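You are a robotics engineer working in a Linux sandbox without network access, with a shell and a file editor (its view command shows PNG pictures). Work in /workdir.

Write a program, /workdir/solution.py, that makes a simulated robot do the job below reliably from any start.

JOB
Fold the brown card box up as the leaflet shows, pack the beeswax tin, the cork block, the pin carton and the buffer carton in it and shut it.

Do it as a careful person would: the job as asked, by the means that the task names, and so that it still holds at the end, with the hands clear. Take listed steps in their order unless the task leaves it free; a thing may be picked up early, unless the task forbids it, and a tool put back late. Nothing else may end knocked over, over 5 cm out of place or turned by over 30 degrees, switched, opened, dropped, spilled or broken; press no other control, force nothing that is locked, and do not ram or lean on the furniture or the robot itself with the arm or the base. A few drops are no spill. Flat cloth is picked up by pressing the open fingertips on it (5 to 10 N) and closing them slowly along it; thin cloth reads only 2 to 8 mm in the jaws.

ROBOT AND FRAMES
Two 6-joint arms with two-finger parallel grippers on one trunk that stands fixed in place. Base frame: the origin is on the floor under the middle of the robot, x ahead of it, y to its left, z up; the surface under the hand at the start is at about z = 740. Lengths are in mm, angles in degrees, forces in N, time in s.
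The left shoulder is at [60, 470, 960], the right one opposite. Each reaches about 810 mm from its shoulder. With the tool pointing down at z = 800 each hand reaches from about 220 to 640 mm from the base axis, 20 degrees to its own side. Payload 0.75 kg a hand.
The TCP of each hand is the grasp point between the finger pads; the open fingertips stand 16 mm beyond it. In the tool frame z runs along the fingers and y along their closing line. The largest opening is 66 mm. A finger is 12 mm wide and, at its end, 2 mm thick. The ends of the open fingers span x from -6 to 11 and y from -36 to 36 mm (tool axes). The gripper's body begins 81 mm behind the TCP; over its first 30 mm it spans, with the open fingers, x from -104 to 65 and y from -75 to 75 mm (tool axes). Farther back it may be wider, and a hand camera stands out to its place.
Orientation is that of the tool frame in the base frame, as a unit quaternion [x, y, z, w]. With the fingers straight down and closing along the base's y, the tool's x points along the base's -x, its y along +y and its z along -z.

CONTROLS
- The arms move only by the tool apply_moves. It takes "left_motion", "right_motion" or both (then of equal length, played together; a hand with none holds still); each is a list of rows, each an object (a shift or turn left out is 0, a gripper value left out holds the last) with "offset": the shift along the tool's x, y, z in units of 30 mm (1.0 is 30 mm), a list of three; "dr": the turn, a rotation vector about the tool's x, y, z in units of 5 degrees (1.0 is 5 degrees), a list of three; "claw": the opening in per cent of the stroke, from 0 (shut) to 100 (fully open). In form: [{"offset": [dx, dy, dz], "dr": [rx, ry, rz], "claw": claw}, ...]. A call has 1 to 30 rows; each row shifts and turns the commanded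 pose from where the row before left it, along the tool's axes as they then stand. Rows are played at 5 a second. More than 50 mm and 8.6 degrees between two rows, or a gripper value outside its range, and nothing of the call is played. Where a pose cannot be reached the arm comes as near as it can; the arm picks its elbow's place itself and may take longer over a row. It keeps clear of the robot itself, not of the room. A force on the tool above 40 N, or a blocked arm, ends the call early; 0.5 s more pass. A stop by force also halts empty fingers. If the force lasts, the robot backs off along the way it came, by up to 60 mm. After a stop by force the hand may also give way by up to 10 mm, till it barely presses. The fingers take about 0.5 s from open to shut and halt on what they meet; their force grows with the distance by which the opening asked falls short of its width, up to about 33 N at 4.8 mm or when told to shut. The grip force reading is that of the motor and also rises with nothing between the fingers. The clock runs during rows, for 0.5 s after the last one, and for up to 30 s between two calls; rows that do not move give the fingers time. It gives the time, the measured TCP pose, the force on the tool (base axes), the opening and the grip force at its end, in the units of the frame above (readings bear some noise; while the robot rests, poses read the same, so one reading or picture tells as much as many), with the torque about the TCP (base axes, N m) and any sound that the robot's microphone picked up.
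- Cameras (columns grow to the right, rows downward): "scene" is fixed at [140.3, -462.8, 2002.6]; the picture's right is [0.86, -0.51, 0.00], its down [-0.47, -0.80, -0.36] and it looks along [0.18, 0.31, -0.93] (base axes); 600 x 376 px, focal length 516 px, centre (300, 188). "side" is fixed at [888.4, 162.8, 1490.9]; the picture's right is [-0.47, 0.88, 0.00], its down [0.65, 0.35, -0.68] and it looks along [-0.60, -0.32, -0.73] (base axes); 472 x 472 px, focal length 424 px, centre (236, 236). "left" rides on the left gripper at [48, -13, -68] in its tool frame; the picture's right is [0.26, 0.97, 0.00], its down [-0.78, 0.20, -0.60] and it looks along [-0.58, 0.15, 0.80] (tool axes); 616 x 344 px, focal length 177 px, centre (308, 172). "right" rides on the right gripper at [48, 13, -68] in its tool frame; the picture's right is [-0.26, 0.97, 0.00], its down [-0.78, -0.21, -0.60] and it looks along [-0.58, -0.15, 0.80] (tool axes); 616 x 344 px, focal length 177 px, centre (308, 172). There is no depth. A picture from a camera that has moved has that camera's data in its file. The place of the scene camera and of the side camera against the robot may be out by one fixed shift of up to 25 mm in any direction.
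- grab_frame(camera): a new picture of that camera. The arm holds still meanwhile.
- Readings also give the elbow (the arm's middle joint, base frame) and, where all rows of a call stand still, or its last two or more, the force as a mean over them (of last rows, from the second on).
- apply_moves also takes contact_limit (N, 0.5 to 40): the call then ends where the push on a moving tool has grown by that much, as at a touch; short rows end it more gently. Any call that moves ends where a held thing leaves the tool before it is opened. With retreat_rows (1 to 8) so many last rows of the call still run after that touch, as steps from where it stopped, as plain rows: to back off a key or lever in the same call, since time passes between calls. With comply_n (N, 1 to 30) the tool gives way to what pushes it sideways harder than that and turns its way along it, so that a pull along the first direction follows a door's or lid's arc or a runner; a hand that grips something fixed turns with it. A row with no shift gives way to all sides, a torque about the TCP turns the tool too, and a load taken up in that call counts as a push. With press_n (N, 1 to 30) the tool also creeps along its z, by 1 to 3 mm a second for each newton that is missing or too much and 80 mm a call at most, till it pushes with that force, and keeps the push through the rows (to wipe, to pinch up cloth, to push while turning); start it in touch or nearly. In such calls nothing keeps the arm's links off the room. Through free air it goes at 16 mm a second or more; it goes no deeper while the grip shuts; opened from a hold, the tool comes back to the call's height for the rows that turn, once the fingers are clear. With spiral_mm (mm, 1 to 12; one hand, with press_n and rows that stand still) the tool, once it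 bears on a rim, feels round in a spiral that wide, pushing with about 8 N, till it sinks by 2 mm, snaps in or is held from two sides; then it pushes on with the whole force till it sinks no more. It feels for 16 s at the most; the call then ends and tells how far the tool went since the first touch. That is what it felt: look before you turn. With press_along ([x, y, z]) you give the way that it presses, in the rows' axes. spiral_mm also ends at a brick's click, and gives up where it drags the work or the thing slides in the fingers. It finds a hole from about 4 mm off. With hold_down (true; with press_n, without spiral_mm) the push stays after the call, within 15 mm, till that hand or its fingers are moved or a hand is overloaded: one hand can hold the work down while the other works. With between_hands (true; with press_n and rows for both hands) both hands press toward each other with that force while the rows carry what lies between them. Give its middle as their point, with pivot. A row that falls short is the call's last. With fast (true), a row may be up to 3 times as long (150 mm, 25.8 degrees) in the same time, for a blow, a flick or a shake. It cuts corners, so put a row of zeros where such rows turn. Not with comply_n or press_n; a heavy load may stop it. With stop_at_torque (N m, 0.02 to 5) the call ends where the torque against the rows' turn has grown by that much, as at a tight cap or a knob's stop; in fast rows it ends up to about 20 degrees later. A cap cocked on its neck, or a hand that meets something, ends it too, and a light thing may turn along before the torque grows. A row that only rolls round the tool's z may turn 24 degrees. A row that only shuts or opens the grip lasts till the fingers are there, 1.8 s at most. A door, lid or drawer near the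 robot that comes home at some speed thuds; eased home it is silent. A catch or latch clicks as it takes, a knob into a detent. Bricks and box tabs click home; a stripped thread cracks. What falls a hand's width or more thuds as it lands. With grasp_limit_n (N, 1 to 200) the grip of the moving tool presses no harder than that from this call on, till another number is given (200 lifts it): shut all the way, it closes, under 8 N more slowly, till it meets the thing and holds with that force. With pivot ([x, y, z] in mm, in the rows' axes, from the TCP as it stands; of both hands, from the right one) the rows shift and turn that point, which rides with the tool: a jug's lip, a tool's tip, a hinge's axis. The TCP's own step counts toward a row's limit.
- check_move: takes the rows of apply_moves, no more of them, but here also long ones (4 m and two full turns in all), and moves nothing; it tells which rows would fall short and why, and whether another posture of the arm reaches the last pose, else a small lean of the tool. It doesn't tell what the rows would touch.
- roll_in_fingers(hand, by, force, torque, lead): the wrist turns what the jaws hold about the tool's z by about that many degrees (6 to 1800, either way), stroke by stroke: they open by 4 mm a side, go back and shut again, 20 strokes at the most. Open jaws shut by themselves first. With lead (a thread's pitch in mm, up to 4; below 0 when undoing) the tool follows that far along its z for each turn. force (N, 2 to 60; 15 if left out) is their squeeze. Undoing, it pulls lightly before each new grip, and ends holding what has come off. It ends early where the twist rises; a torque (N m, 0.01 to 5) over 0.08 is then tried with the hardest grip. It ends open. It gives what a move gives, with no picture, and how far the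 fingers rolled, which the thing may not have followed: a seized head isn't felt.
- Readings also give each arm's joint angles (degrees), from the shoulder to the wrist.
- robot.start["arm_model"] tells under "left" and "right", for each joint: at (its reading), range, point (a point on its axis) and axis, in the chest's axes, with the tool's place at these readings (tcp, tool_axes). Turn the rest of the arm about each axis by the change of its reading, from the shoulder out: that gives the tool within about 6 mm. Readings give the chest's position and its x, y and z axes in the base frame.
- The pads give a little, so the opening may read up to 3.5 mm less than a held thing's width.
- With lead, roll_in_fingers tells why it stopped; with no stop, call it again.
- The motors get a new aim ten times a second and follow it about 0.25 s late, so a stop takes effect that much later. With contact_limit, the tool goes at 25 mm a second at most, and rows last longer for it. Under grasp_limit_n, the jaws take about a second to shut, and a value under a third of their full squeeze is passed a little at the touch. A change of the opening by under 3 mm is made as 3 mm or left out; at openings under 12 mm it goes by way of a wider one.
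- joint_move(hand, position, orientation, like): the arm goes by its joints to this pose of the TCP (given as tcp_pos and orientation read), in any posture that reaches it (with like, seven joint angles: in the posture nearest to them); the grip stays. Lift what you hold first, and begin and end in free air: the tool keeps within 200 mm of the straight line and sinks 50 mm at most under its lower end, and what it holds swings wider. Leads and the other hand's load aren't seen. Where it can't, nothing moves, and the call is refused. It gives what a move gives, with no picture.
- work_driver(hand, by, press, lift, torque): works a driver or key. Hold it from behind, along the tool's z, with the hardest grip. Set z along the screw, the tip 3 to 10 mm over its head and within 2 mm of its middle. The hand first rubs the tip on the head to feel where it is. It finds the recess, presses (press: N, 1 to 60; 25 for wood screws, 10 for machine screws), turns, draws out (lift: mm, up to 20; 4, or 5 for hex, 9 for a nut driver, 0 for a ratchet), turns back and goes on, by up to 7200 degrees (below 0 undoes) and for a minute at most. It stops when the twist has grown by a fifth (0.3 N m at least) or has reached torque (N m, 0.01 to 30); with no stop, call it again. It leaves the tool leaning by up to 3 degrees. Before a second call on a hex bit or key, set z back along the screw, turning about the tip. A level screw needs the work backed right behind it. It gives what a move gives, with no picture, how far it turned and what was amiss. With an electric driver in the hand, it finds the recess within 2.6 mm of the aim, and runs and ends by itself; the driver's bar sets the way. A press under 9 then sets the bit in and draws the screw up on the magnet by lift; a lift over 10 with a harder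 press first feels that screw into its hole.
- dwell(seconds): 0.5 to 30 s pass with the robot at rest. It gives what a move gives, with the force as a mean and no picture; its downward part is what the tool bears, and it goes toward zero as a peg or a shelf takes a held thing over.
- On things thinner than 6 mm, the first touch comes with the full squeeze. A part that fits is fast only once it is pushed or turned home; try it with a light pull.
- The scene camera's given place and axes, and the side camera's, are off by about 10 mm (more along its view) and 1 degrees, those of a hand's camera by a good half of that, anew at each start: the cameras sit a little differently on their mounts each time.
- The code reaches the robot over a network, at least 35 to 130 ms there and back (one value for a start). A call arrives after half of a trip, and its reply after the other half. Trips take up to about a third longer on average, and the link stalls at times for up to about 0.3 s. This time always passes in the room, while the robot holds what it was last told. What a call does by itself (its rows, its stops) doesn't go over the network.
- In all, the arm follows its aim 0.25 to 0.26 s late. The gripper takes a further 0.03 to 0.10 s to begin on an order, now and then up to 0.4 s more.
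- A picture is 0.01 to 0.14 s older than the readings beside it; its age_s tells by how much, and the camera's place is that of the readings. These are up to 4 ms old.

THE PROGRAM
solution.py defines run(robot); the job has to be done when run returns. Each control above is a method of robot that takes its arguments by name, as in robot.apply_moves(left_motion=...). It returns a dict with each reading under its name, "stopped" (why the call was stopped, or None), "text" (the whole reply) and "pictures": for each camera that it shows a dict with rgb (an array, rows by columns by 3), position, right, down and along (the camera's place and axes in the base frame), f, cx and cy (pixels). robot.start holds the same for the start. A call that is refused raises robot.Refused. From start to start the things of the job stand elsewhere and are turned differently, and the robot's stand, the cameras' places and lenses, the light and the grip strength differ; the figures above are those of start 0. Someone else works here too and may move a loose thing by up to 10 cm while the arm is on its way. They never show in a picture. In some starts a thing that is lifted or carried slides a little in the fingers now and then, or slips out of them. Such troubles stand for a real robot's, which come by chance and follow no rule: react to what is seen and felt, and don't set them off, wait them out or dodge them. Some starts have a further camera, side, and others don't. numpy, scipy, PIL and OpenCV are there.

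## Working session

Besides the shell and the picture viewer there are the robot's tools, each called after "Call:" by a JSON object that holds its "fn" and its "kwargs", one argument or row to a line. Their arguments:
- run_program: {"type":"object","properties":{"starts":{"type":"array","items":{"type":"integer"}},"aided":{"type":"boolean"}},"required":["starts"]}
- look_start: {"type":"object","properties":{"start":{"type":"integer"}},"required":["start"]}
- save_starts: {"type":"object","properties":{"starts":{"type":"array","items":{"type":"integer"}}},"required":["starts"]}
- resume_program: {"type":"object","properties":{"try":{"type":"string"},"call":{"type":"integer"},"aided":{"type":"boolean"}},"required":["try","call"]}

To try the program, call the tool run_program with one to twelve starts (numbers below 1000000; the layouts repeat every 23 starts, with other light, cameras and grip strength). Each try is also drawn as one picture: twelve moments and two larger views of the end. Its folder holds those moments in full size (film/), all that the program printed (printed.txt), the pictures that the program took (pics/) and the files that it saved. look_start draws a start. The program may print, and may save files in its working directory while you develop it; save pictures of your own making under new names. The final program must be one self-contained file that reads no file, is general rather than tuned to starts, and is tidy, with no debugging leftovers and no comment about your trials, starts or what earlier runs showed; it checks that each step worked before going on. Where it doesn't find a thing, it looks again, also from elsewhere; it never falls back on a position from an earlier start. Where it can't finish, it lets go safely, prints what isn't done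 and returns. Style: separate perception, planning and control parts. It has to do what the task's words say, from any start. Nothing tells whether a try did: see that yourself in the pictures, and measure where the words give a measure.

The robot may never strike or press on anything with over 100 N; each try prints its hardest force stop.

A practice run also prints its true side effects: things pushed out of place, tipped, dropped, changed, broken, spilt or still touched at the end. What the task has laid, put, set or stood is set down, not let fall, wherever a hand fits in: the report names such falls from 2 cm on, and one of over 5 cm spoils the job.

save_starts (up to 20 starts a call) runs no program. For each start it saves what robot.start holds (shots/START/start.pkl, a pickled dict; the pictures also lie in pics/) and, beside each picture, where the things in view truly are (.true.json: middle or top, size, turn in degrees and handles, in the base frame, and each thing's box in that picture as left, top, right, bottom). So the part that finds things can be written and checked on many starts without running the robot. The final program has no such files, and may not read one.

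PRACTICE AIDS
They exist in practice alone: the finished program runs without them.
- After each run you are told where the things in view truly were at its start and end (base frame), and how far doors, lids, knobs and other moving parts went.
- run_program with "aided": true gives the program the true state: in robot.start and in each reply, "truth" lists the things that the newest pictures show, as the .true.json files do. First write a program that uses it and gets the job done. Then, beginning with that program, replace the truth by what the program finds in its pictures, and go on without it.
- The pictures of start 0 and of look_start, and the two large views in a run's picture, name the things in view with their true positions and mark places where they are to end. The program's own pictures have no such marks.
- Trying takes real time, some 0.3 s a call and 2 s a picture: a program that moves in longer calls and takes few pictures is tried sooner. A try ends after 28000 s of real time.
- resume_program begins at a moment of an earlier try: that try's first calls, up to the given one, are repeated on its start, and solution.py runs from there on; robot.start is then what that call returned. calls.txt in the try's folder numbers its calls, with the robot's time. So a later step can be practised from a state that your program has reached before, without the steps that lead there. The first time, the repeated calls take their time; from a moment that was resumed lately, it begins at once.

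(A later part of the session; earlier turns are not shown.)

```bash
cd /workdir && cat src/p3_control.py src/p4_plan.py
```

```text
from p2_see import *

# ----------------------------------------------------------------------------
# Control
# ----------------------------------------------------------------------------

STIFFNESS = vec(66, 300, 250, 50, 50, 20)                   # N m / rad
FRICTION = np.radians([0.10, 0.10, 0.42, 0.15, 0.24, 0.17])  # lag of a moving joint
SAG = np.radians([0.0, 0.05, 0.45, 0.0, 0.0, 0.0])          # rest beyond the command
FRICTION_BY_REACH = np.radians([0, 1.55, 0, 0, 0, 0]) / 1000  # more of both for each mm
SAG_BY_REACH = np.radians([0, 2.1, 0, 0, 0, 0]) / 1000
WRIST = 216.0               # behind the fingertips
LONGEST_STRETCH = 590.0     # from the shoulder to the wrist


@dataclass
class Goal:
    """Where the middle between the fingertips is to be, and how it is to push."""
    tip: np.ndarray
    rot: np.ndarray
    gap: float = 0.0
    force: np.ndarray = field(default_factory=lambda: np.zeros(3))

    def moved(self, shift):
        return replace(self, tip=self.tip + shift)

    def pushing(self, force):
        return replace(self, force=force * np.ones(3))

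    def opened(self, gap):
        return replace(self, gap=gap)

    def toward(self, other, part):
        swing = rotvec_of(other.rot @ self.rot.T)
        return Goal(self.tip + part * (other.tip - self.tip), spin(part * swing) @ self.rot,
                    self.gap + part * (other.gap - self.gap),
                    self.force + part * (other.force - self.force))


class Arm:
    """One soft arm: turns goals into rows, allowing for sag, friction and give."""

    def __init__(self, hand, reading):
        self.hand = hand
        self.chain = Chain(reading["arm_model"][hand], np.array(reading["chest position"]))
        self.offsets = np.zeros(6)  # true joint angles less those read
        self.sag = SAG.copy()
        self.slip = np.zeros(6)     # the way each joint last moved, -1 to 1
        self.trail = []             # goals passed since the fingers took hold of something
        self.read(reading)
        self.restart()

    def read(self, reading):
        rot = Rotation.from_quat(reading[self.hand + "_orientation"]).as_matrix()
        tip = np.array(reading[self.hand + "_tcp_pos"]) + TIP * rot[:, 2]
        near = np.radians(np.array(reading[self.hand + "_joint angles"])[JOINTS])
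        self.q = self.chain.inverse(tip, rot, near)[0]
        self.tip, self.rot = self.pose(self.q)
        self.gap = reading[self.hand + "_grip_width"]
        self.push = -np.array(reading[self.hand + "_wrist_force"])

    def restart(self):
        """Take the pose as read for the command, as the robot does after a stop."""
        self.command = self.tcp_at(self.q - self.droop(self.q))
        self.adrift = True
        self.aim = self.q.copy()
        self.goal = Goal(self.tip, self.rot, self.gap if self.gap > 3.5 else 0.0)

    def calibrate(self, offsets):
        self.offsets = offsets
        self.tip, self.rot = self.pose(self.q)
        self.goal = Goal(*self.pose(self.aim), self.goal.gap, self.goal.force)

    def pose(self, q):
        return self.chain.forward(q + self.offsets)[:2]

    def tcp_at(self, q):
        tip, rot, _ = self.chain.forward(q)
        return tip - TIP * rot[:, 2], rot

    def joints_for(self, goal, near=None):
        solve = self.chain.posture if near is None else partial(self.chain.inverse, q=near + self.offsets)
        q, miss = solve(goal.tip, goal.rot)
        if miss > 3:
            raise Failed(f"the {self.hand} hand cannot reach {np.round(goal.tip)}")
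        return q - self.offsets

    def glide(self, *goals, straight=False):
        """Goals through the given ones, with even turns of the joints or with the tip going straight."""
        path, q, last = [], self.aim, self.goal
        for goal in goals:
            end = self.joints_for(goal)
            count = int(np.degrees(np.abs(end - q).max()) / 6) + 1
            for part in np.arange(1, count + 1) / count:
                (tip, rot), direct = self.pose(q + part * (end - q)), last.toward(goal, part)
                path.append(Goal(direct.tip if straight else tip, rot, direct.gap))
            q, last = end, goal
        return path

    def strain(self, goal):
        """How awkward a pose is: 0 if easy, and over 1 near the end of the arm's reach or of a joint."""
        q, miss = self.chain.posture(goal.tip, goal.rot)
        margin = np.degrees(np.minimum(q - self.chain.limits[:, 0], self.chain.limits[:, 1] - q).min())
        stretch = np.linalg.norm(goal.tip - WRIST * goal.rot[:, 2] - self.chain.points[1])
        return miss + max(20 - margin, 0) / 12 + max(stretch - LONGEST_STRETCH + 40, 0) / 40

    def first_easy(self, goals):
        """The first of some goals that is within safe reach, or else the last."""
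        return next((goal for goal in goals if self.strain(goal) < 2.4), goals[-1])

    def steps(self, goal, step, swing):
        angle = np.degrees(np.linalg.norm(rotvec_of(goal.rot @ self.goal.rot.T)))
        return int(np.ceil(max(np.linalg.norm(goal.tip - self.goal.tip) / step, angle / swing,
                               np.linalg.norm(goal.force - self.goal.force) / 6, 1e-3)))

    def command_for(self, goal):
        """Command that brings the arm on to a goal close to the last one."""
        q = self.joints_for(goal, self.aim)
        lever = self.chain.forward(q)[2][:3].T / 1000 / STIFFNESS[:, None]
        motion = q - self.aim + 0.3 * lever @ (goal.force - self.goal.force)
        self.slip = np.clip(self.slip + motion / np.radians(0.08), -1, 1)
        self.aim, self.goal = q, goal
        lag = (FRICTION + self.reach(q) * FRICTION_BY_REACH) * self.slip
        return self.tcp_at(q - self.droop(q) + lag + lever @ goal.force)

    def reach(self, q):
        """Lever of the gripper's weight about the shoulder."""
        _, rot, jac = self.chain.forward(q)
        return abs(jac[2, 1] - np.cross(jac[3:, 1], 130 * rot[:, 2])[2])

    def droop(self, q):
        return self.sag + self.reach(q) * SAG_BY_REACH

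    def way_to(self, command):
        """Shift and turn, in the units of a row, from the last command to this one."""
        position, rot = self.command
        return (rot.T @ (command[0] - position) / 30,
                np.degrees(rotvec_of(rot.T @ command[1])) / 5)

    def row(self, command, part, gap):
        """A row that goes the given part of the way to a command."""
        offset, swing = (np.round(part * v, 2) for v in self.way_to(command))
        position, rot = self.command
        self.command = position + rot @ offset * 30, rot @ spin(np.radians(swing * 5))
        return {"offset": offset.tolist(), "dr": swing.tolist(),
                "claw": float(np.clip(100 * gap / STROKE, 0, 100))}

    def learn_sag(self, again):
        """In free air, what is left of the miss is sag. A joint that has gone too far stays put, so it tells once."""
        miss = self.q - self.aim
        self.sag += 0.6 * miss * (miss * self.slip < 0 if again else 1)


class Rig:
    """Both arms and the cameras. Paths are goals, or lists of them, by hand."""

    def __init__(self, robot):
        self.robot = robot
        self.reading = robot.start
        self.arms = {hand: Arm(hand, robot.start) for hand in HANDS}
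        self.clicks = 0

    def __getitem__(self, hand):
        return self.arms[hand]

    def take(self, reading):
        self.reading = reading
        self.clicks += sum(line.count("click") for line in reading["text"].split("\n") if "heard" in line)
        for arm in self.arms.values():
            arm.read(reading)

    def shot(self, camera):
        picture = self.robot.grab_frame(camera=camera)["pictures"][camera]
        if camera in HANDS:
            return Shot(camera, picture, self[camera].chain, self[camera].q)
        return Shot(camera, picture)

    def wait(self, seconds):
        self.take(self.robot.dwell(seconds=seconds))

    def anchor(self, hand):
        """In free air, make the robot's command a known one again."""
        arm = self[hand]
        command = arm.tcp_at(arm.aim - arm.droop(arm.aim) + arm.sag - SAG)
        try:
            self.take(self.robot.joint_move(
                hand=hand, position=command[0].tolist(),
                orientation=Rotation.from_matrix(command[1]).as_quat().tolist(),
                like=np.insert(np.degrees(arm.aim), 2, 0.0).tolist()))
        except self.robot.Refused:
            return
        arm.command, arm.sag, arm.adrift = command, SAG.copy(), False

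    def move(self, paths, step=35.0, swing=6.5, rest=0, carrying=False, **options):
        """Play paths in rows of at most so many mm and degrees, and rest for some rows."""
        paths = {h: p if isinstance(p, list) else [p] for h, p in paths.items()}
        stages = [{hand: path[min(i, len(path) - 1)] for hand, path in paths.items()}
                  for i in range(max(map(len, paths.values())))]
        for _ in range(5):
            held = {hand: arm.goal for hand, arm in self.arms.items() if arm.goal.force.any()}
            left, why = self.play(stages, step, swing, rest, options)
            for hand in paths:
                if self[hand].trail:
                    self[hand].trail += [stage[hand] for stage in stages[:len(stages) - len(left)]]
            if not left:
                return
            if carrying or "left the tool" not in why:
                break
            stages = [{**held, **stage} for stage in left]
        raise Failed(why)

    def play(self, stages, step, swing, rest, options):
        """Gives the stages that a stop has left unplayed, and its reason."""
        rows, stage_of_row = {hand: [] for hand in stages[0]}, []
        arms = {hand: copy.copy(self[hand]) for hand in rows}
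        for i, ends in enumerate(stages + rest * stages[-1:]):
            starts = {hand: arms[hand].goal for hand in ends}
            count = max(arms[hand].steps(end, step, swing) for hand, end in ends.items())
            for k in range(1, count + 1):
                added = add_rows(rows, arms, {h: starts[h].toward(ends[h], k / count) for h in ends})
                stage_of_row += added * [min(i, len(stages) - 1)]
        for hand, arm in arms.items():
            vars(self[hand]).update(vars(arm))
        for i in range(0, len(stage_of_row), 30):
            self.take(self.robot.apply_moves(**{hand + "_motion": rows[hand][i:i + 30] for hand in rows}, **options))
            text = self.reading["text"]
            if self.reading["stopped"] or "out of reach" in text:
                for arm in self.arms.values():
                    arm.restart()
                row = re.search(r"row (\d+)", text)
                return (stages[stage_of_row[i + (int(row[1]) - 1 if row else 0)]:],
                        self.reading["stopped"] or "a pose was out of reach")
        return [], None

    def place(self, paths, within=2.5, **options):
        """Move through free air and settle on the last goal."""
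        self.move(paths, **options)
        for tries in range(3):
            for hand in paths:
                self[hand].learn_sag(again=tries > 0)
            paths = {h: self[h].goal for h in paths if np.linalg.norm(self[h].tip - self[h].goal.tip) > within}
            if tries == 2 or not paths:
                break
            self.move(paths, **options)

    def travel(self, goals, straight=False, **options):
        """Glide through free air; a hand's goal may be a list of goals to pass."""
        self.place({hand: self[hand].glide(*(goal if isinstance(goal, list) else [goal]), straight=straight)
                    for hand, goal in goals.items()}, **{"within": 8.0, **options})


def add_rows(rows, arms, goals):
    """Add as many rows as it takes to command the goals."""
    ends = {hand: arms[hand].command_for(goal) for hand, goal in goals.items()}
    longest = max(np.linalg.norm(v) for hand in goals for v in arms[hand].way_to(ends[hand]))
    count = int(longest / 1.6) + 1
    for left in range(count, 0, -1):
        for hand, end in ends.items():
            rows[hand].append(arms[hand].row(end, 1 / left, goals[hand].gap))
    return count
from p3_control import *

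# ----------------------------------------------------------------------------
# Planning: poses and places. A place is an x, a y and a heading on the table.
# ----------------------------------------------------------------------------

USUAL_SITE = vec(340, -40, 0)


def tool(lean_x, lean_y, closing):
    """Tool axes for fingers that point down, but by some degrees toward +X and +Y."""
    z = unit([np.tan(np.radians(lean_x)), np.tan(np.radians(lean_y)), -1])
    y = unit(closing - z * (z @ closing))
    return np.column_stack([np.cross(y, z), y, z])


def goal_at(place, point, rot, gap=0.0, force=(0, 0, 0), finger=None):
    """A goal given in the frame of a place. With finger, the tip on that side is at the point."""
    frame, point = turn(EZ, place[2]), np.array(point, float)
    if finger is not None:
        point -= np.sign(rot[:, 1] @ finger) * gap / 2 * rot[:, 1]
    return Goal(vec(place[0], place[1], TABLE) + frame @ point, frame @ rot, gap, frame @ np.array(force, float))


def ray(degrees, level=EX):
    """The direction that is so many degrees up from a level one."""
    return cosd(degrees) * level + sind(degrees) * EZ


def sweep(start, end, step):
    """Values after the start, up to the end, at most a step apart."""
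    return np.linspace(start, end, int(abs(end - start) / step) + 2)[1:]


def both(function):
    return {hand: function(hand) for hand in HANDS}


class Room:
    """Where the flat blank can lie without touching anything else on the table."""

    def __init__(self, obstacles):
        self.tree = cKDTree(np.vstack([obstacles[:, :2], [(2000, 0)]]))
        self.outline = np.vstack([np.linspace(start, end, 6) for _, start, end, _ in CUTS])
        self.finger_spots = np.array([(0, 163), (0, -163), (77, 152), (77, -152)])

    def clearance(self, place, points):
        return self.tree.query(points @ turn(EZ, place[2])[:2, :2].T + place[:2])[0].min()

    def site(self):
        """The place for the work: within easy reach, and with room for the fingers."""
        def cost(place):
            tight = max(14 - self.clearance(place, self.outline), 0)
            cramped = max(14 - self.clearance(place, self.finger_spots), 0)
            return tight ** 2 + cramped ** 2 + np.sum(((place - USUAL_SITE) / vec(3, 20, 2)) ** 2)
        return min(map(np.array, itertools.product(range(328, 341, 3), range(-130, 31, 5), range(-6, 7, 2))), key=cost)

    def way(self, start, end):
        """Places to slide the blank through."""
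        def through(middle):
            return np.vstack([np.linspace(start, middle, 5)[1:], np.linspace(middle, end, 5)[1:]])

        def cost(detour):
            places = through((start + end) / 2 + detour)
            return (sum(max(12 - self.clearance(place, self.outline), 0) ** 2 for place in places)
                    + np.sum((detour / vec(20, 20, 8)) ** 2))
        detours = map(np.array, itertools.product((-20, 0, 20), (-30, -15, 0, 15, 30), (-8, 0, 8)))
        return through((start + end) / 2 + min(detours, key=cost))


# ----------------------------------------------------------------------------
# Planning: looking
# ----------------------------------------------------------------------------

GOOD_FIT = 0.45


class Lookout:
    """Takes the hands where they see well, and keeps the belief up to date."""

    def __init__(self, rig):
        self.rig = rig
        self.belief = first_belief()
        self.seen = set()       # items whose places are known
        self.expect()

    @property
    def place(self):
        return self.belief["box"]

    def angle(self, crease):
        return self.belief[crease][0]

    def accept(self, fit):
        self.belief = fit.belief
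        for hand in HANDS:
            self.rig[hand].calibrate(np.radians(self.belief[hand + " joints"]))

    def park(self):
        """Take both arms out of the scene camera's view."""
        self.rig.travel(both(lambda h: Goal(vec(260, SIGN[h] * 680, 1000),
                                            turn(EZ, SIGN[h] * 35) @ tool(0, 0, EY), STROKE)), within=30)

    def hover(self):
        """Take both hands to where their cameras see the whole box."""
        x = self.place[0] + (120 if self.belief.root == "lid" else 20)
        middle = (np.clip(x, 320, 440), np.clip(self.place[1], -130, 30), 0)
        self.rig.travel(both(lambda h: goal_at(middle, (0, SIGN[h] * 140, 175),
                                               tool(0, -15 * SIGN[h], SIGN[h] * EX), STROKE)))
        for hand in HANDS:
            if self.rig[hand].adrift:
                self.rig.anchor(hand)

    def hand_shots(self):
        return [self.rig.shot(hand) for hand in HANDS]

    def expecting(self, outcome, drift):
        """The belief after an outcome: a place, a root panel or angles of creases."""
        belief = self.belief.shifted()
        belief.loosen("box", drift)
        for name in CREASES:
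            belief.loosen(name, drift[2] * (0.35 if self.angle(name) < 8 else 1.5))
        for name, value in outcome.items():
            if name == "root":
                belief.root = value
            else:
                belief.set(name, value, drift if name == "box" else min(3 + abs(value) / 6, 7))
        if belief.latched:
            for name, value in LATCHED.items():
                belief.set(name, value, 1.0)
        return belief

    def expect(self, *outcomes, unsure=(), drift=(4, 4, 2)):
        """Note the outcomes that the next moves may have, and creases that may end at any angle."""
        self.outlook = list(outcomes) or [{}], unsure, vec(*drift)

    def glance(self, *outcomes, drift=(1, 1, 0.5)):
        """Make sure, from where the hands are, that the box has stayed in its place."""
        priors = [self.expecting(outcome, drift) for outcome in outcomes or [{}]]
        fit = best_fit(priors, self.hand_shots(), ["box"], tries=100, reach=20 + 5 * drift[0])
        if fit.match.support()[0] < GOOD_FIT - 0.05 * bool(outcomes):
            if not outcomes:
                self.expect()
            raise Failed("the box is not where it was")
        self.accept(fit)

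    def survey(self, troubled=False):
        """Find the box again, and with it what has come of the last moves."""
        outcomes, unsure, drift = self.outlook
        if troubled:
            outcomes, drift = [outcome for outcome in outcomes if outcome] + [{}], 2 * drift
        priors = [self.expecting(outcome, drift) for outcome in outcomes]
        self.belief = priors[0]
        self.hover()
        shots = self.hand_shots()
        fit = best_fit(priors, shots, ["box"])
        if fit.match.support()[0] < GOOD_FIT:
            fit = self.search(priors, shots)
        for crease in unsure:
            found = {name: fit.belief[name] for name in ("box", *CREASES)} | {"root": fit.belief.root}
            angles = [found[crease], *range(0, 121, 20)]
            fit = best_fit([self.expecting(found | {crease: a}, drift) for a in angles], shots, ["box"], tries=100)
        self.accept(fit)
        self.expect()

    def search(self, priors, shots):
        """Look for the box far round where it was expected."""
        def widely(shots):
            return max((find_box(prior, shots, prior["box"], (100, 100, 24)) for prior in priors),
                       key=lambda fit: fit.worth)
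        fit = widely(shots)
        if fit.match.support()[0] < GOOD_FIT:
            self.park()
            self.belief = widely([self.rig.shot("scene")]).belief
            self.hover()
            fit = fit_edges(self.expecting({}, (6, 6, 2)), self.hand_shots(), ["box"])
        if fit.match.support()[0] < GOOD_FIT - 0.04:
            raise Failed("the box cannot be made out")
        return fit

    def first_look(self):
        """Find the blank and what stands round it, and where each camera sees its fingertips."""
        self.park()
        scene = self.rig.shot("scene")
        self.accept(find_box(self.belief, [scene], (330, -70, 0), (100, 100, 36)))
        self.hover()
        shots = self.hand_shots()
        self.mind_fingers(shots)
        self.accept(fit_edges(self.expecting({}, (1, 1, 0.5)), shots, ["box"], tries=1500))
        self.scene = scene

    def mind_fingers(self, shots):
        for shot in shots:
            self.belief.measure(shot.finger_corners, shot.find_finger_corners(self.belief), 2.0)

    def calibrate(self):
        """Look at the blank in the postures of the work, to learn the arms' true angles."""
        middle = (USUAL_SITE[0], np.clip(self.place[1], -55, 55), 0)
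        for x, lean_x, lean_y in ((0, 0, 12), (-15, -40, 0), (30, 35, 0)):
            self.rig.travel(both(lambda h: goal_at(middle, (x, SIGN[h] * 115, 75),
                                                   tool(lean_x, -SIGN[h] * lean_y, EY), STROKE)))
            shots = self.hand_shots()
            if lean_x <= 0:
                self.mind_fingers(shots)
            fit = fit_edges(self.belief, shots, ["box"], tries=1000)
            if fit.match.support()[0] >= GOOD_FIT:
                self.accept(fit)

    def spot(self, name, centre, half):
        """Look for an item in a range of x and y, from where its hand is."""
        self.seen.discard(name)
        fit = find_item(self.belief, self.rig.shot(ITEMS[name].hand), name, centre, half)
        if fit:
            self.accept(fit)
            self.seen.add(name)
        return name in self.seen

    def locate(self, name):
        """Look for an item from one place after another, unless its place is known."""
        hand = ITEMS[name].hand
        for x, y in ((330, 290), (280, 160), (270, 420), (430, 330), (390, 170)):
            if name not in self.seen:
                place = (x, SIGN[hand] * y, 0)
                self.rig.travel({hand: goal_at(place, (0, 0, 220), tool(15, 0, EY), STROKE)}, within=30)
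                self.spot(name, (x + 90, place[1]), (190, 260))
        if name not in self.seen:
            raise Failed(f"the {name} cannot be found")

    def confirm(self, name, place):
        """Whether an item shows about at a place over the box."""
        prior = self.expecting({}, (2, 2, 1))
        prior.set(name, place, (4, 4, 0.1 if ITEMS[name].round else 4, 2))
        fit = fit_edges(prior, [self.rig.shot(ITEMS[name].hand)], ["box", name], tries=200, reach=24)
        shows = fit.match.support([name])[0] > GOOD_FIT - 0.05
        if shows:
            self.accept(fit)
        return shows
```

```bash
cd /workdir && cat src/p5_fold.py
```

```text
from p4_plan import *

# ----------------------------------------------------------------------------
# Planning: moves that the steps share
# ----------------------------------------------------------------------------

SETTING_TIME = 30       # that a fold is held, so that the card takes a set
LEADING, HELPING = "right", "left"


def table(x, points):
    """The values of a table of rows (x, values...) at x."""
    xs, *columns = zip(*points)
    values = [np.interp(x, xs, column) for column in columns]
    return values if len(values) > 1 else values[0]


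class Worker:
    """Moves in the frame of the box."""

    def __init__(self, rig, eyes):
        self.rig, self.eyes, self.angle = rig, eyes, eyes.angle

    def goal(self, *args, **options):
        return goal_at(self.eyes.place, *args, **options)

    def along(self, *vector):
        return turn(EZ, self.eyes.place[2]) @ np.ravel(vector)

    def lift(self, *hands, height=90):
        """Stop pushing and go straight up."""
        goals = {hand: self.rig[hand].goal.pushing(0) for hand in hands}
        self.rig.move({h: [g, g.moved(max(TABLE + height - g.tip[2], 0) * EZ)] for h, g in goals.items()})

    def approach(self, goals):
        """Take hands to places above the box, and look at it once more from there."""
        self.rig.travel(goals)
        self.eyes.glance()

    def hold_down(self, hand, x, y, newtons, meanwhile, lean=0, splay=22, height=CARD):
        """Press the box on the table with shut fingertips, while the other hand gets ready."""
        def spot(z):
            return self.goal((x, SIGN[hand] * y, height + z), tool(lean, -splay * SIGN[hand], EY))
        self.approach({hand: spot(85), OTHER[hand]: meanwhile})
        self.rig.place({hand: spot(8)}, within=4)
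        self.rig.move({hand: [spot(0), spot(0).pushing(-newtons * EZ)]}, step=4)

    def pinch(self, goals, gap, above):
        """Come down on upright card from a place above it and shut the fingers on it."""
        self.rig.place({hand: goal.opened(gap).moved(above) for hand, goal in goals.items()})
        self.rig.move({hand: goal.opened(gap) for hand, goal in goals.items()}, step=15)
        self.take_hold(goals)

    def take_hold(self, paths, width=CARD, **options):
        self.rig.move(paths, rest=3, **options)
        if not all(max(width - 5, 0.8) < self.rig[hand].gap < width + 2.5 for hand in paths):
            raise Failed("the fingers have not got their hold")
        for hand in paths:
            self.rig[hand].trail = [self.rig[hand].goal]

    def let_go(self, hands, gap, away):
        for hand in hands:
            self.rig[hand].trail = []
        goals = {hand: self.rig[hand].goal.pushing(0).opened(gap) for hand in hands}
        self.rig.move({hand: [goal, goal, goal, goal.moved(away)] for hand, goal in goals.items()})

    def get_clear(self):
        """After trouble: take what is held back the way it came, let go, and draw the hands out."""
        rig = self.rig
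        trails = {hand: [goal.pushing(0) for goal in reversed(rig[hand].trail)] for hand in HANDS
                  if rig[hand].trail and rig[hand].gap > 0.8}
        with suppress(Failed):
            if trails:
                rig.move(trails, swing=4)
        for hand in sorted(HANDS, key=lambda h: -rig[h].tip[2]):
            arm = rig[hand]
            gap = min(arm.gap + 14, STROKE) if arm.gap > 0.8 else 0
            with suppress(Failed):
                self.let_go([hand], gap, -np.clip(TABLE + 140 - arm.tip[2], 0, 55) * arm.rot[:, 2])
            with suppress(Failed):
                self.lift(hand, height=150)


# ----------------------------------------------------------------------------
# Planning: folding
# ----------------------------------------------------------------------------

FRONT_HINGE, BACK_HINGE = PANELS["front wall"].hinge, PANELS["back wall"].hinge
SIDE_Y = PANELS["left side"].hinge[1]
WALL, LID, FLAP = 43.2, 112.8, 35.0     # lengths from crease to crease or edge


def on_inner_wall(angles, radius, off):
    """A point off the outer face of the inner wall, and the way into that face."""
    rot, shift = panel_frames(dict(zip(("front wall", "wall top", "inner wall"), angles)))["inner wall"]
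    return rot @ vec(PANELS["inner wall"].hinge[0] - radius, SIGN[LEADING] * 40, -off) + shift, rot @ EZ


class Folder(Worker):

    def slide(self, way, newtons):
        """Press on the box with the edges of the pads and slide it through some places."""
        self.eyes.expect({"box": way[-1]}, {}, drift=(7, 7, 3))
        x, y = np.clip(275 - self.eyes.place[0], 0, 35), 68
        if self.eyes.belief.root == "lid":
            x, y = 150, 66
        elif self.angle("left side") < 10:
            x, y = np.clip(355 - self.eyes.place[0], -20, 80), 88

        def spot(hand, place):
            return goal_at(place, (x, SIGN[hand] * y, CARD + 1), tool(0, -10 * SIGN[hand], -SIGN[hand] * EX))

        def path(hand):
            spots = [spot(hand, place) for place in (self.eyes.place, *way)]
            return [b.pushing(2 * unit(b.tip - a.tip) - newtons * EZ) for a, b in zip(spots, spots[1:])]

        self.approach(both(lambda h: spot(h, self.eyes.place).moved(75 * EZ)))
        self.rig.place(both(lambda h: spot(h, self.eyes.place).moved(14 * EZ)), within=4)
        self.rig.move(both(lambda h: spot(h, self.eyes.place).pushing(-newtons * EZ)), step=4)
        self.rig.move(both(path), step=10, swing=3)
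        self.lift(*HANDS)

    def fold_up(self, hand, name, x, peak):
        """Fold a panel that lies on the table up and over, with the outer finger."""
        self.eyes.expect(dict.fromkeys(beyond(name), -15) | {name: 0.58 * peak + 2}, unsure=[name])
        rig, arm, holder = self.rig, self.rig[hand], OTHER[hand]
        out, hinge = SIGN[hand] * EY, vec(x, PANELS[name].hinge[1], CARD / 2)
        length = np.abs(PANELS[name].outline[:, 1]).max() - abs(hinge[1])

        def at(angle, radius, lean, force=(0, 0, 0)):
            point = hinge + radius * ray(angle, out) - CARD / 2 * ray(angle + 90, out)
            return self.goal(point, tool(0, -SIGN[hand] * lean, EY), STROKE, force, finger=out)

        def bending(angle, radius):
            return table(angle, [(0, 0), (10, 110), (45, 150), (160, 170)]) / radius * ray(angle + 90, out)

        def scoop(down):
            """Stand the finger on the table, slide the cut edge up to it and raise that by friction."""
            def on_edge(down, inward):
                return at(0, length, 10, -down * EZ - inward * out)

            def holding(shift, down, outward):
                return spot.moved(self.along(shift * out)).pushing(self.along(outward * out) - down * EZ)

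            rig.move({holder: [holding(0, 8, 0), holding(-9, 8, -3)]}, step=3)
            rig.place({hand: on_edge(0, 0).moved(12 * EZ)}, within=3)
            rig.move({hand: on_edge(down, 0)}, step=3)
            angle = 0
            if arm.tip[2] - arm.goal.tip[2] < 1.8:
                rig.move({hand: [on_edge(down, 0), on_edge(down, 2), on_edge(down, 12)],
                          holder: [holding(-7, 8, 3), holding(2, 8, 4), holding(1, 16, 7)]}, step=3)
                pivot, miss = arm.tip - self.along(length * out), (arm.tip - arm.goal.tip) * [1, 1, 0]
                for start, end in ((0, 24), (24, 40), (40, 50)):
                    rig.move({hand: [at(a, length, 10, bending(a, length) - 13 * ray(0.8 * a, out)).moved(miss)
                                     for a in sweep(start, end, 4)]}, step=3)
                    level, rise = (arm.tip - pivot) @ self.along(out), (arm.tip - pivot)[2]
                    angle = np.degrees(np.arctan2(rise, level)) if np.hypot(level, rise) > length - 8 else 0
                    if not 0 < angle < 32:
                        break
            rig.move({hand: [at(angle + 10, length + 12, 10), at(25, length + 22, 20)], holder: holding(0, 16, 0)}, step=10)
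            return angle > 28

        self.hold_down(holder, x, 45, 16, at(0, length + 8, 10).moved(70 * EZ), splay=27)
        spot = rig[holder].goal
        if self.angle(name) > 14 or any(scoop(down) for down in (3, 4.5, 6)):
            radius = length - 9
            rig.move({hand: [at(25, length + 14, 30), at(6, length + 8, 30), at(8, radius, 30)]}, step=6)
            rig.move({hand: [at(a, radius, 30, min(a / 50, 1) * bending(a, radius)) for a in sweep(8, peak, 10)]}, step=6)
            rig.wait(SETTING_TIME)
            rig.move({hand: [at(a, radius, 30) for a in sweep(peak, 70, 20)]}, step=12)
        self.lift(hand, holder)

    def fold_ear(self, hand, end, peak):
        """Pinch an ear from above and turn it in about its crease."""
        s, name, rest = SIGN[hand], f"{hand} {end} ear", 0.58 * peak + 2
        self.eyes.expect({name: rest}, unsure=[name])
        way = -1 if end == "front" else 1
        root, start = vec(way * 58.3, s * SIDE_Y, CARD / 2), self.angle(name)

        def at(angle, side):
            rot = turn(EX, s * (side - 90)) @ turn(EZ, -s * way * angle)
            return self.goal(root + rot @ vec(way * 37, 0, 27.5), rot @ tool(way * 15, 0, way * EY))

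        side = self.angle(hand + " side")
        self.hold_down(OTHER[hand], 5 - 15 * way, 48, 16, at(start, side).opened(40).moved(65 * EZ))
        self.pinch({hand: at(start, side)}, 40, 30 * EZ)
        self.rig.move({hand: [at(a, 87) for a in sweep(start, peak, 12)]})
        self.rig.wait(SETTING_TIME)
        self.rig.move({hand: [at(a, 87) for a in sweep(peak, rest + 7, 12)]})
        self.let_go([hand], 26, 60 * EZ)
        self.lift(OTHER[hand])

    def tip_up(self, way, lean, splay, forth, back):
        """Hold both sides and stand the tray on its front or back, so that the wall there is folded up.

        The courses forth and back give, by the tray's slope, the x of its hinge on the table.
        """
        hinge = BACK_HINGE if way > 0 else FRONT_HINGE
        start = self.goal(hinge, np.eye(3)).tip[0]
        forth = [(8, start), *forth]

        def at(hand, slope, course, press=0, splay=splay):
            tilt = turn(EX, -SIGN[hand] * splay)
            grip = vec(18 * way, SIGN[hand] * SIDE_Y, CARD / 2) + 21 * tilt @ EZ
            rot = turn(EY, way * slope)
            goal = self.goal(hinge + rot @ (grip - hinge), rot @ tilt @ tool(way * lean, 0, EY), force=-press * EZ)
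            return goal.moved((table(slope, course) - start) * EX)

        def rising(hand):
            """The hinge goes clear of the table, whose friction would twist the tray in the fingers."""
            return [at(hand, a, forth).moved(min(a / 4, 3) * EZ) for a in sweep(0, 91, 5)] + [at(hand, 91, forth, 8)]

        self.approach(both(lambda h: at(h, 0, forth).opened(36).moved(85 * EZ)))
        self.pinch(both(lambda h: at(h, 0, forth)), 36, 35 * EZ)
        self.rig.move(both(rising), step=12, swing=4)
        drags = [both(lambda h: at(h, 91, forth, 8).moved(way * drag * EX)) for drag in (24, 18, 12, 6, 0)]
        self.rig.move(next((d for d in drags if all(self.rig[h].strain(d[h]) < 2.4 for h in HANDS)), drags[-1]), step=6)
        self.rig.wait(SETTING_TIME)
        self.rig.move(both(lambda h: [at(h, a, back) for a in sweep(91, back[0][0], 5)]), swing=4)
        self.rig.move(both(lambda h: self.rig[h].first_easy([at(h, back[0][0], back, splay=s) for s in sweep(-3, splay, 2)])), swing=4)
        self.let_go(HANDS, 30, 70 * EZ)

    def raise_front_wall(self):
        back = [(3, 292), (12, 292), (75, 425)]
        raised = {"box": vec(back[0][1] - FRONT_HINGE[0], *self.eyes.place[1:]), "front wall": 48}
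        self.eyes.expect(raised, unsure=["front wall"], drift=(7, 7, 3))
        self.tip_up(-1, 32, 12, [(40, 400), (80, 432)], back)

    def raise_back_wall(self):
        """Leaves the box lying on its lid."""
        back = [(46, 316), (54, 290), (65, 262), (78, 234), (90, 222)]
        raised = {"box": vec(back[0][1] - BACK_HINGE[0], *self.eyes.place[1:]), "back wall": 45}
        self.eyes.expect(raised | {"root": "lid"}, raised, unsure=["back wall"], drift=(7, 7, 3))
        self.tip_up(1, 47, 3, [(20, 380), (46, 305), *back[2:]], back)

    def across_wall(self, point, lean, gap, force=(0, 0, 0), finger=None, aside=10):
        s = SIGN[LEADING]
        return self.goal(point, turn(EY, -lean) @ tool(0, -aside * s, s * EX), gap, force, finger=finger)

    def bend_wall_top(self):
        """Pinch the inner wall and bend it in. A push down along the wall makes the lower crease give."""
        self.eyes.expect({"front wall": 50, "wall top": 44, "inner wall": 2}, {}, unsure=["front wall"])
        wall, bend = self.angle("front wall"), self.angle("wall top") + self.angle("inner wall")

        def holding(wall, bend, push=0, pull=0, gap=0):
            point = on_inner_wall((wall, bend, 0), 17, -CARD / 2)[0]
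            force = -push * ray(180 - wall) - pull * ray(90 - wall)
            return self.across_wall(point, 90 - wall - bend, gap, force, aside=20)

        def behind_edge():
            edge = on_inner_wall((wall, bend, 0), 39.4, 0)[0]
            return self.across_wall(edge - vec(10, 0, 14), -14, STROKE, finger=-EX, aside=20)

        self.hold_down(HELPING, 38, 62, 20, behind_edge().moved(vec(15, 0, 70)), lean=-14, splay=25)
        self.rig.place({LEADING: [behind_edge().moved(vec(6, 0, 35)), behind_edge()]})
        self.rig.move({LEADING: holding(80, bend, gap=STROKE)}, step=8, swing=4)
        self.take_hold({LEADING: [holding(80, bend, gap=gap) for gap in (50, 35, 20, 0)]})
        course = [(84, 8, 8, 0), (84, 16, 16, 0), (83, 30, 16, 0), (81, 46, 15, 1), (75, 64, 12, 3), (62, 79, 9, 5), (52, 89, 7, 5)]
        self.rig.move({LEADING: [holding(*stage) for stage in course if stage[1] > bend]}, step=6, swing=3)
        self.rig.wait(SETTING_TIME)
        self.rig.move({LEADING: [holding(50, 72), holding(50, 56)]}, swing=4)
        self.let_go([LEADING], 30, 50 * self.along(ray(70)))
        self.lift(LEADING, HELPING, height=110)

    def roll_inner_wall(self):
        """Roll the inner wall over the ears with the inner finger and squeeze it till its tabs click."""
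        self.eyes.expect(LATCHED, {"front wall": 53, "wall top": 56, "inner wall": 56}, {"wall top": 55, "inner wall": 15})
        rig, clicks = self.rig, self.rig.clicks
        start = self.angle("front wall"), self.angle("wall top"), self.angle("inner wall")

        def rolling(angles, lean, newtons=0, off=0):
            point, inward = on_inner_wall(angles, 31, off)
            clear = table(angles[0], [(70, 12), (88, 3)])
            gap = (point[0] - (FRONT_HINGE[0] - WALL * cosd(angles[0]) - clear)) / cosd(lean)
            return self.across_wall(point, lean, np.clip(gap, 0, STROKE), newtons * inward, EX)

        def tucking(x, z, lean=0):
            gap = (x + 63) / cosd(lean) if x > -56 else 0
            return self.across_wall((x, SIGN[LEADING] * 40, z), lean, gap, (4, 0, 0), EX)

        def behind(x, z, lean, gap):
            return self.across_wall((x, SIGN[LEADING] * 40, z), lean, gap, finger=-EX)

        course = [((62, 58, 0), 6, 1), ((74, 70, 2), 11, 2), ((84, 82, 4), 15, 3), ((88, 88, 12), 14, 6),
                  ((89, 90, 36), 8, 6), ((90, 86, 64), 3, 4)]
        path = [rolling(start, 4, off=14), rolling(start, 4)] + [rolling(*s) for s in course if sum(s[0]) > sum(start)]
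        if sum(start[1:]) > 85:     # it lies over the ears already, and the outer finger has to raise the wall
            path = [behind(-100, 60, 6, STROKE), behind(-100, 28, 6, STROKE), behind(-65, 36, 14, STROKE),
                    behind(-65, 36, 14, 38), path[-1]]
        self.hold_down(HELPING, 24, 56, 20, path[0].moved(45 * EZ), lean=-10, splay=24)
        rig.place({LEADING: path[0]}, within=4)
        for goal in path[1:]:
            rig.move({LEADING: goal}, step=5)
        rig.move({LEADING: [tucking(-44, 16), tucking(-52, 18), tucking(-58, 19, 8)]}, step=4, swing=3, rest=2)
        for lean in (-15, 10, -18, 12, *4 * (-20, 14), -22):
            if rig.clicks < clicks + 2:
                rig.move({LEADING: tucking(-58, 20, lean)}, swing=3, rest=2)
        self.let_go([LEADING], 40, 8 * EZ)
        rig.move({LEADING: self.across_wall((-58, SIGN[LEADING] * 40, 45), 0, 40)})
        self.lift(LEADING, HELPING, height=110)

    def set_on_base(self):
        """Press the tray down on its base, so that the lid rises off the table."""
        self.eyes.expect({"root": "base"}, {}, drift=(8, 8, 4))
        hand = "left" if self.eyes.place[1] > 0 else "right"
        s, start = SIGN[hand], self.angle("back wall")

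        def at(slope, off, push=0):
            point = BACK_HINGE + s * 30 * EY + 62 * ray(180 - slope) + off * ray(90 - slope)
            return self.goal(point, tool(-18 - slope / 3, -15 * s, EY), force=-push * EZ)

        self.approach({hand: at(start, 20).moved(90 * ray(55))})
        self.rig.move({hand: at(start, 12)})
        self.rig.move({hand: [at(a, 1.5) for a in sweep(start, 0, 5)] + [at(0, 1.5, 4)]}, step=5)
        self.lift(hand)

    def fold_flap(self):
        """Raise the lid till its flap can be pinched, and turn the flap in."""
        self.eyes.expect({"flap": 62}, unsure=["flap"])
        rig, s, start = self.rig, SIGN[LEADING], self.angle("back wall")
        hinge, peak = BACK_HINGE + s * 50 * EY, 106

        def along_flap(slope):
            return turn(EY, 90 - slope) @ tool(0, -15 * s, s * EX)

        def behind(slope, radius, off, gap=STROKE):
            point = hinge + radius * ray(slope) + off * ray(slope - 90)
            return self.goal(point, along_flap(table(slope, [(start, 90), (72, 73)])), gap, finger=EX)

        def holding(slope, flap):
            point = hinge + (WALL + LID) * ray(slope) + 8 * ray(slope + flap)
            return self.goal(point, along_flap(slope + flap))

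        def edge(x, z):
            return behind(start, WALL + LID + FLAP, 0).moved(vec(x, 0, z))

        self.hold_down(HELPING, -58, 62, 12, edge(0, 45), lean=-4, splay=15, height=47.7)
        rig.place({LEADING: [edge(18, 20), edge(18, -30)]}, within=6)
        rig.move({LEADING: [behind(a, 164, 2) for a in sweep(start, 72, 6)]}, step=12)
        self.take_hold({LEADING: [behind(72, 164, 2, gap) for gap in (50, 35, 20, 4)] + [behind(72, 164, 0, 0)]})
        rig.move({LEADING: [holding(table(a, [(0, 72), (70, start)]), a) for a in sweep(0, peak, 8)]}, swing=4)
        rig.wait(SETTING_TIME)
        rig.move({LEADING: [holding(start, a) for a in sweep(peak, 65, 10)]})
        self.let_go([LEADING], 30, 60 * self.along(ray(start + 65)))
        self.lift(HELPING)
```

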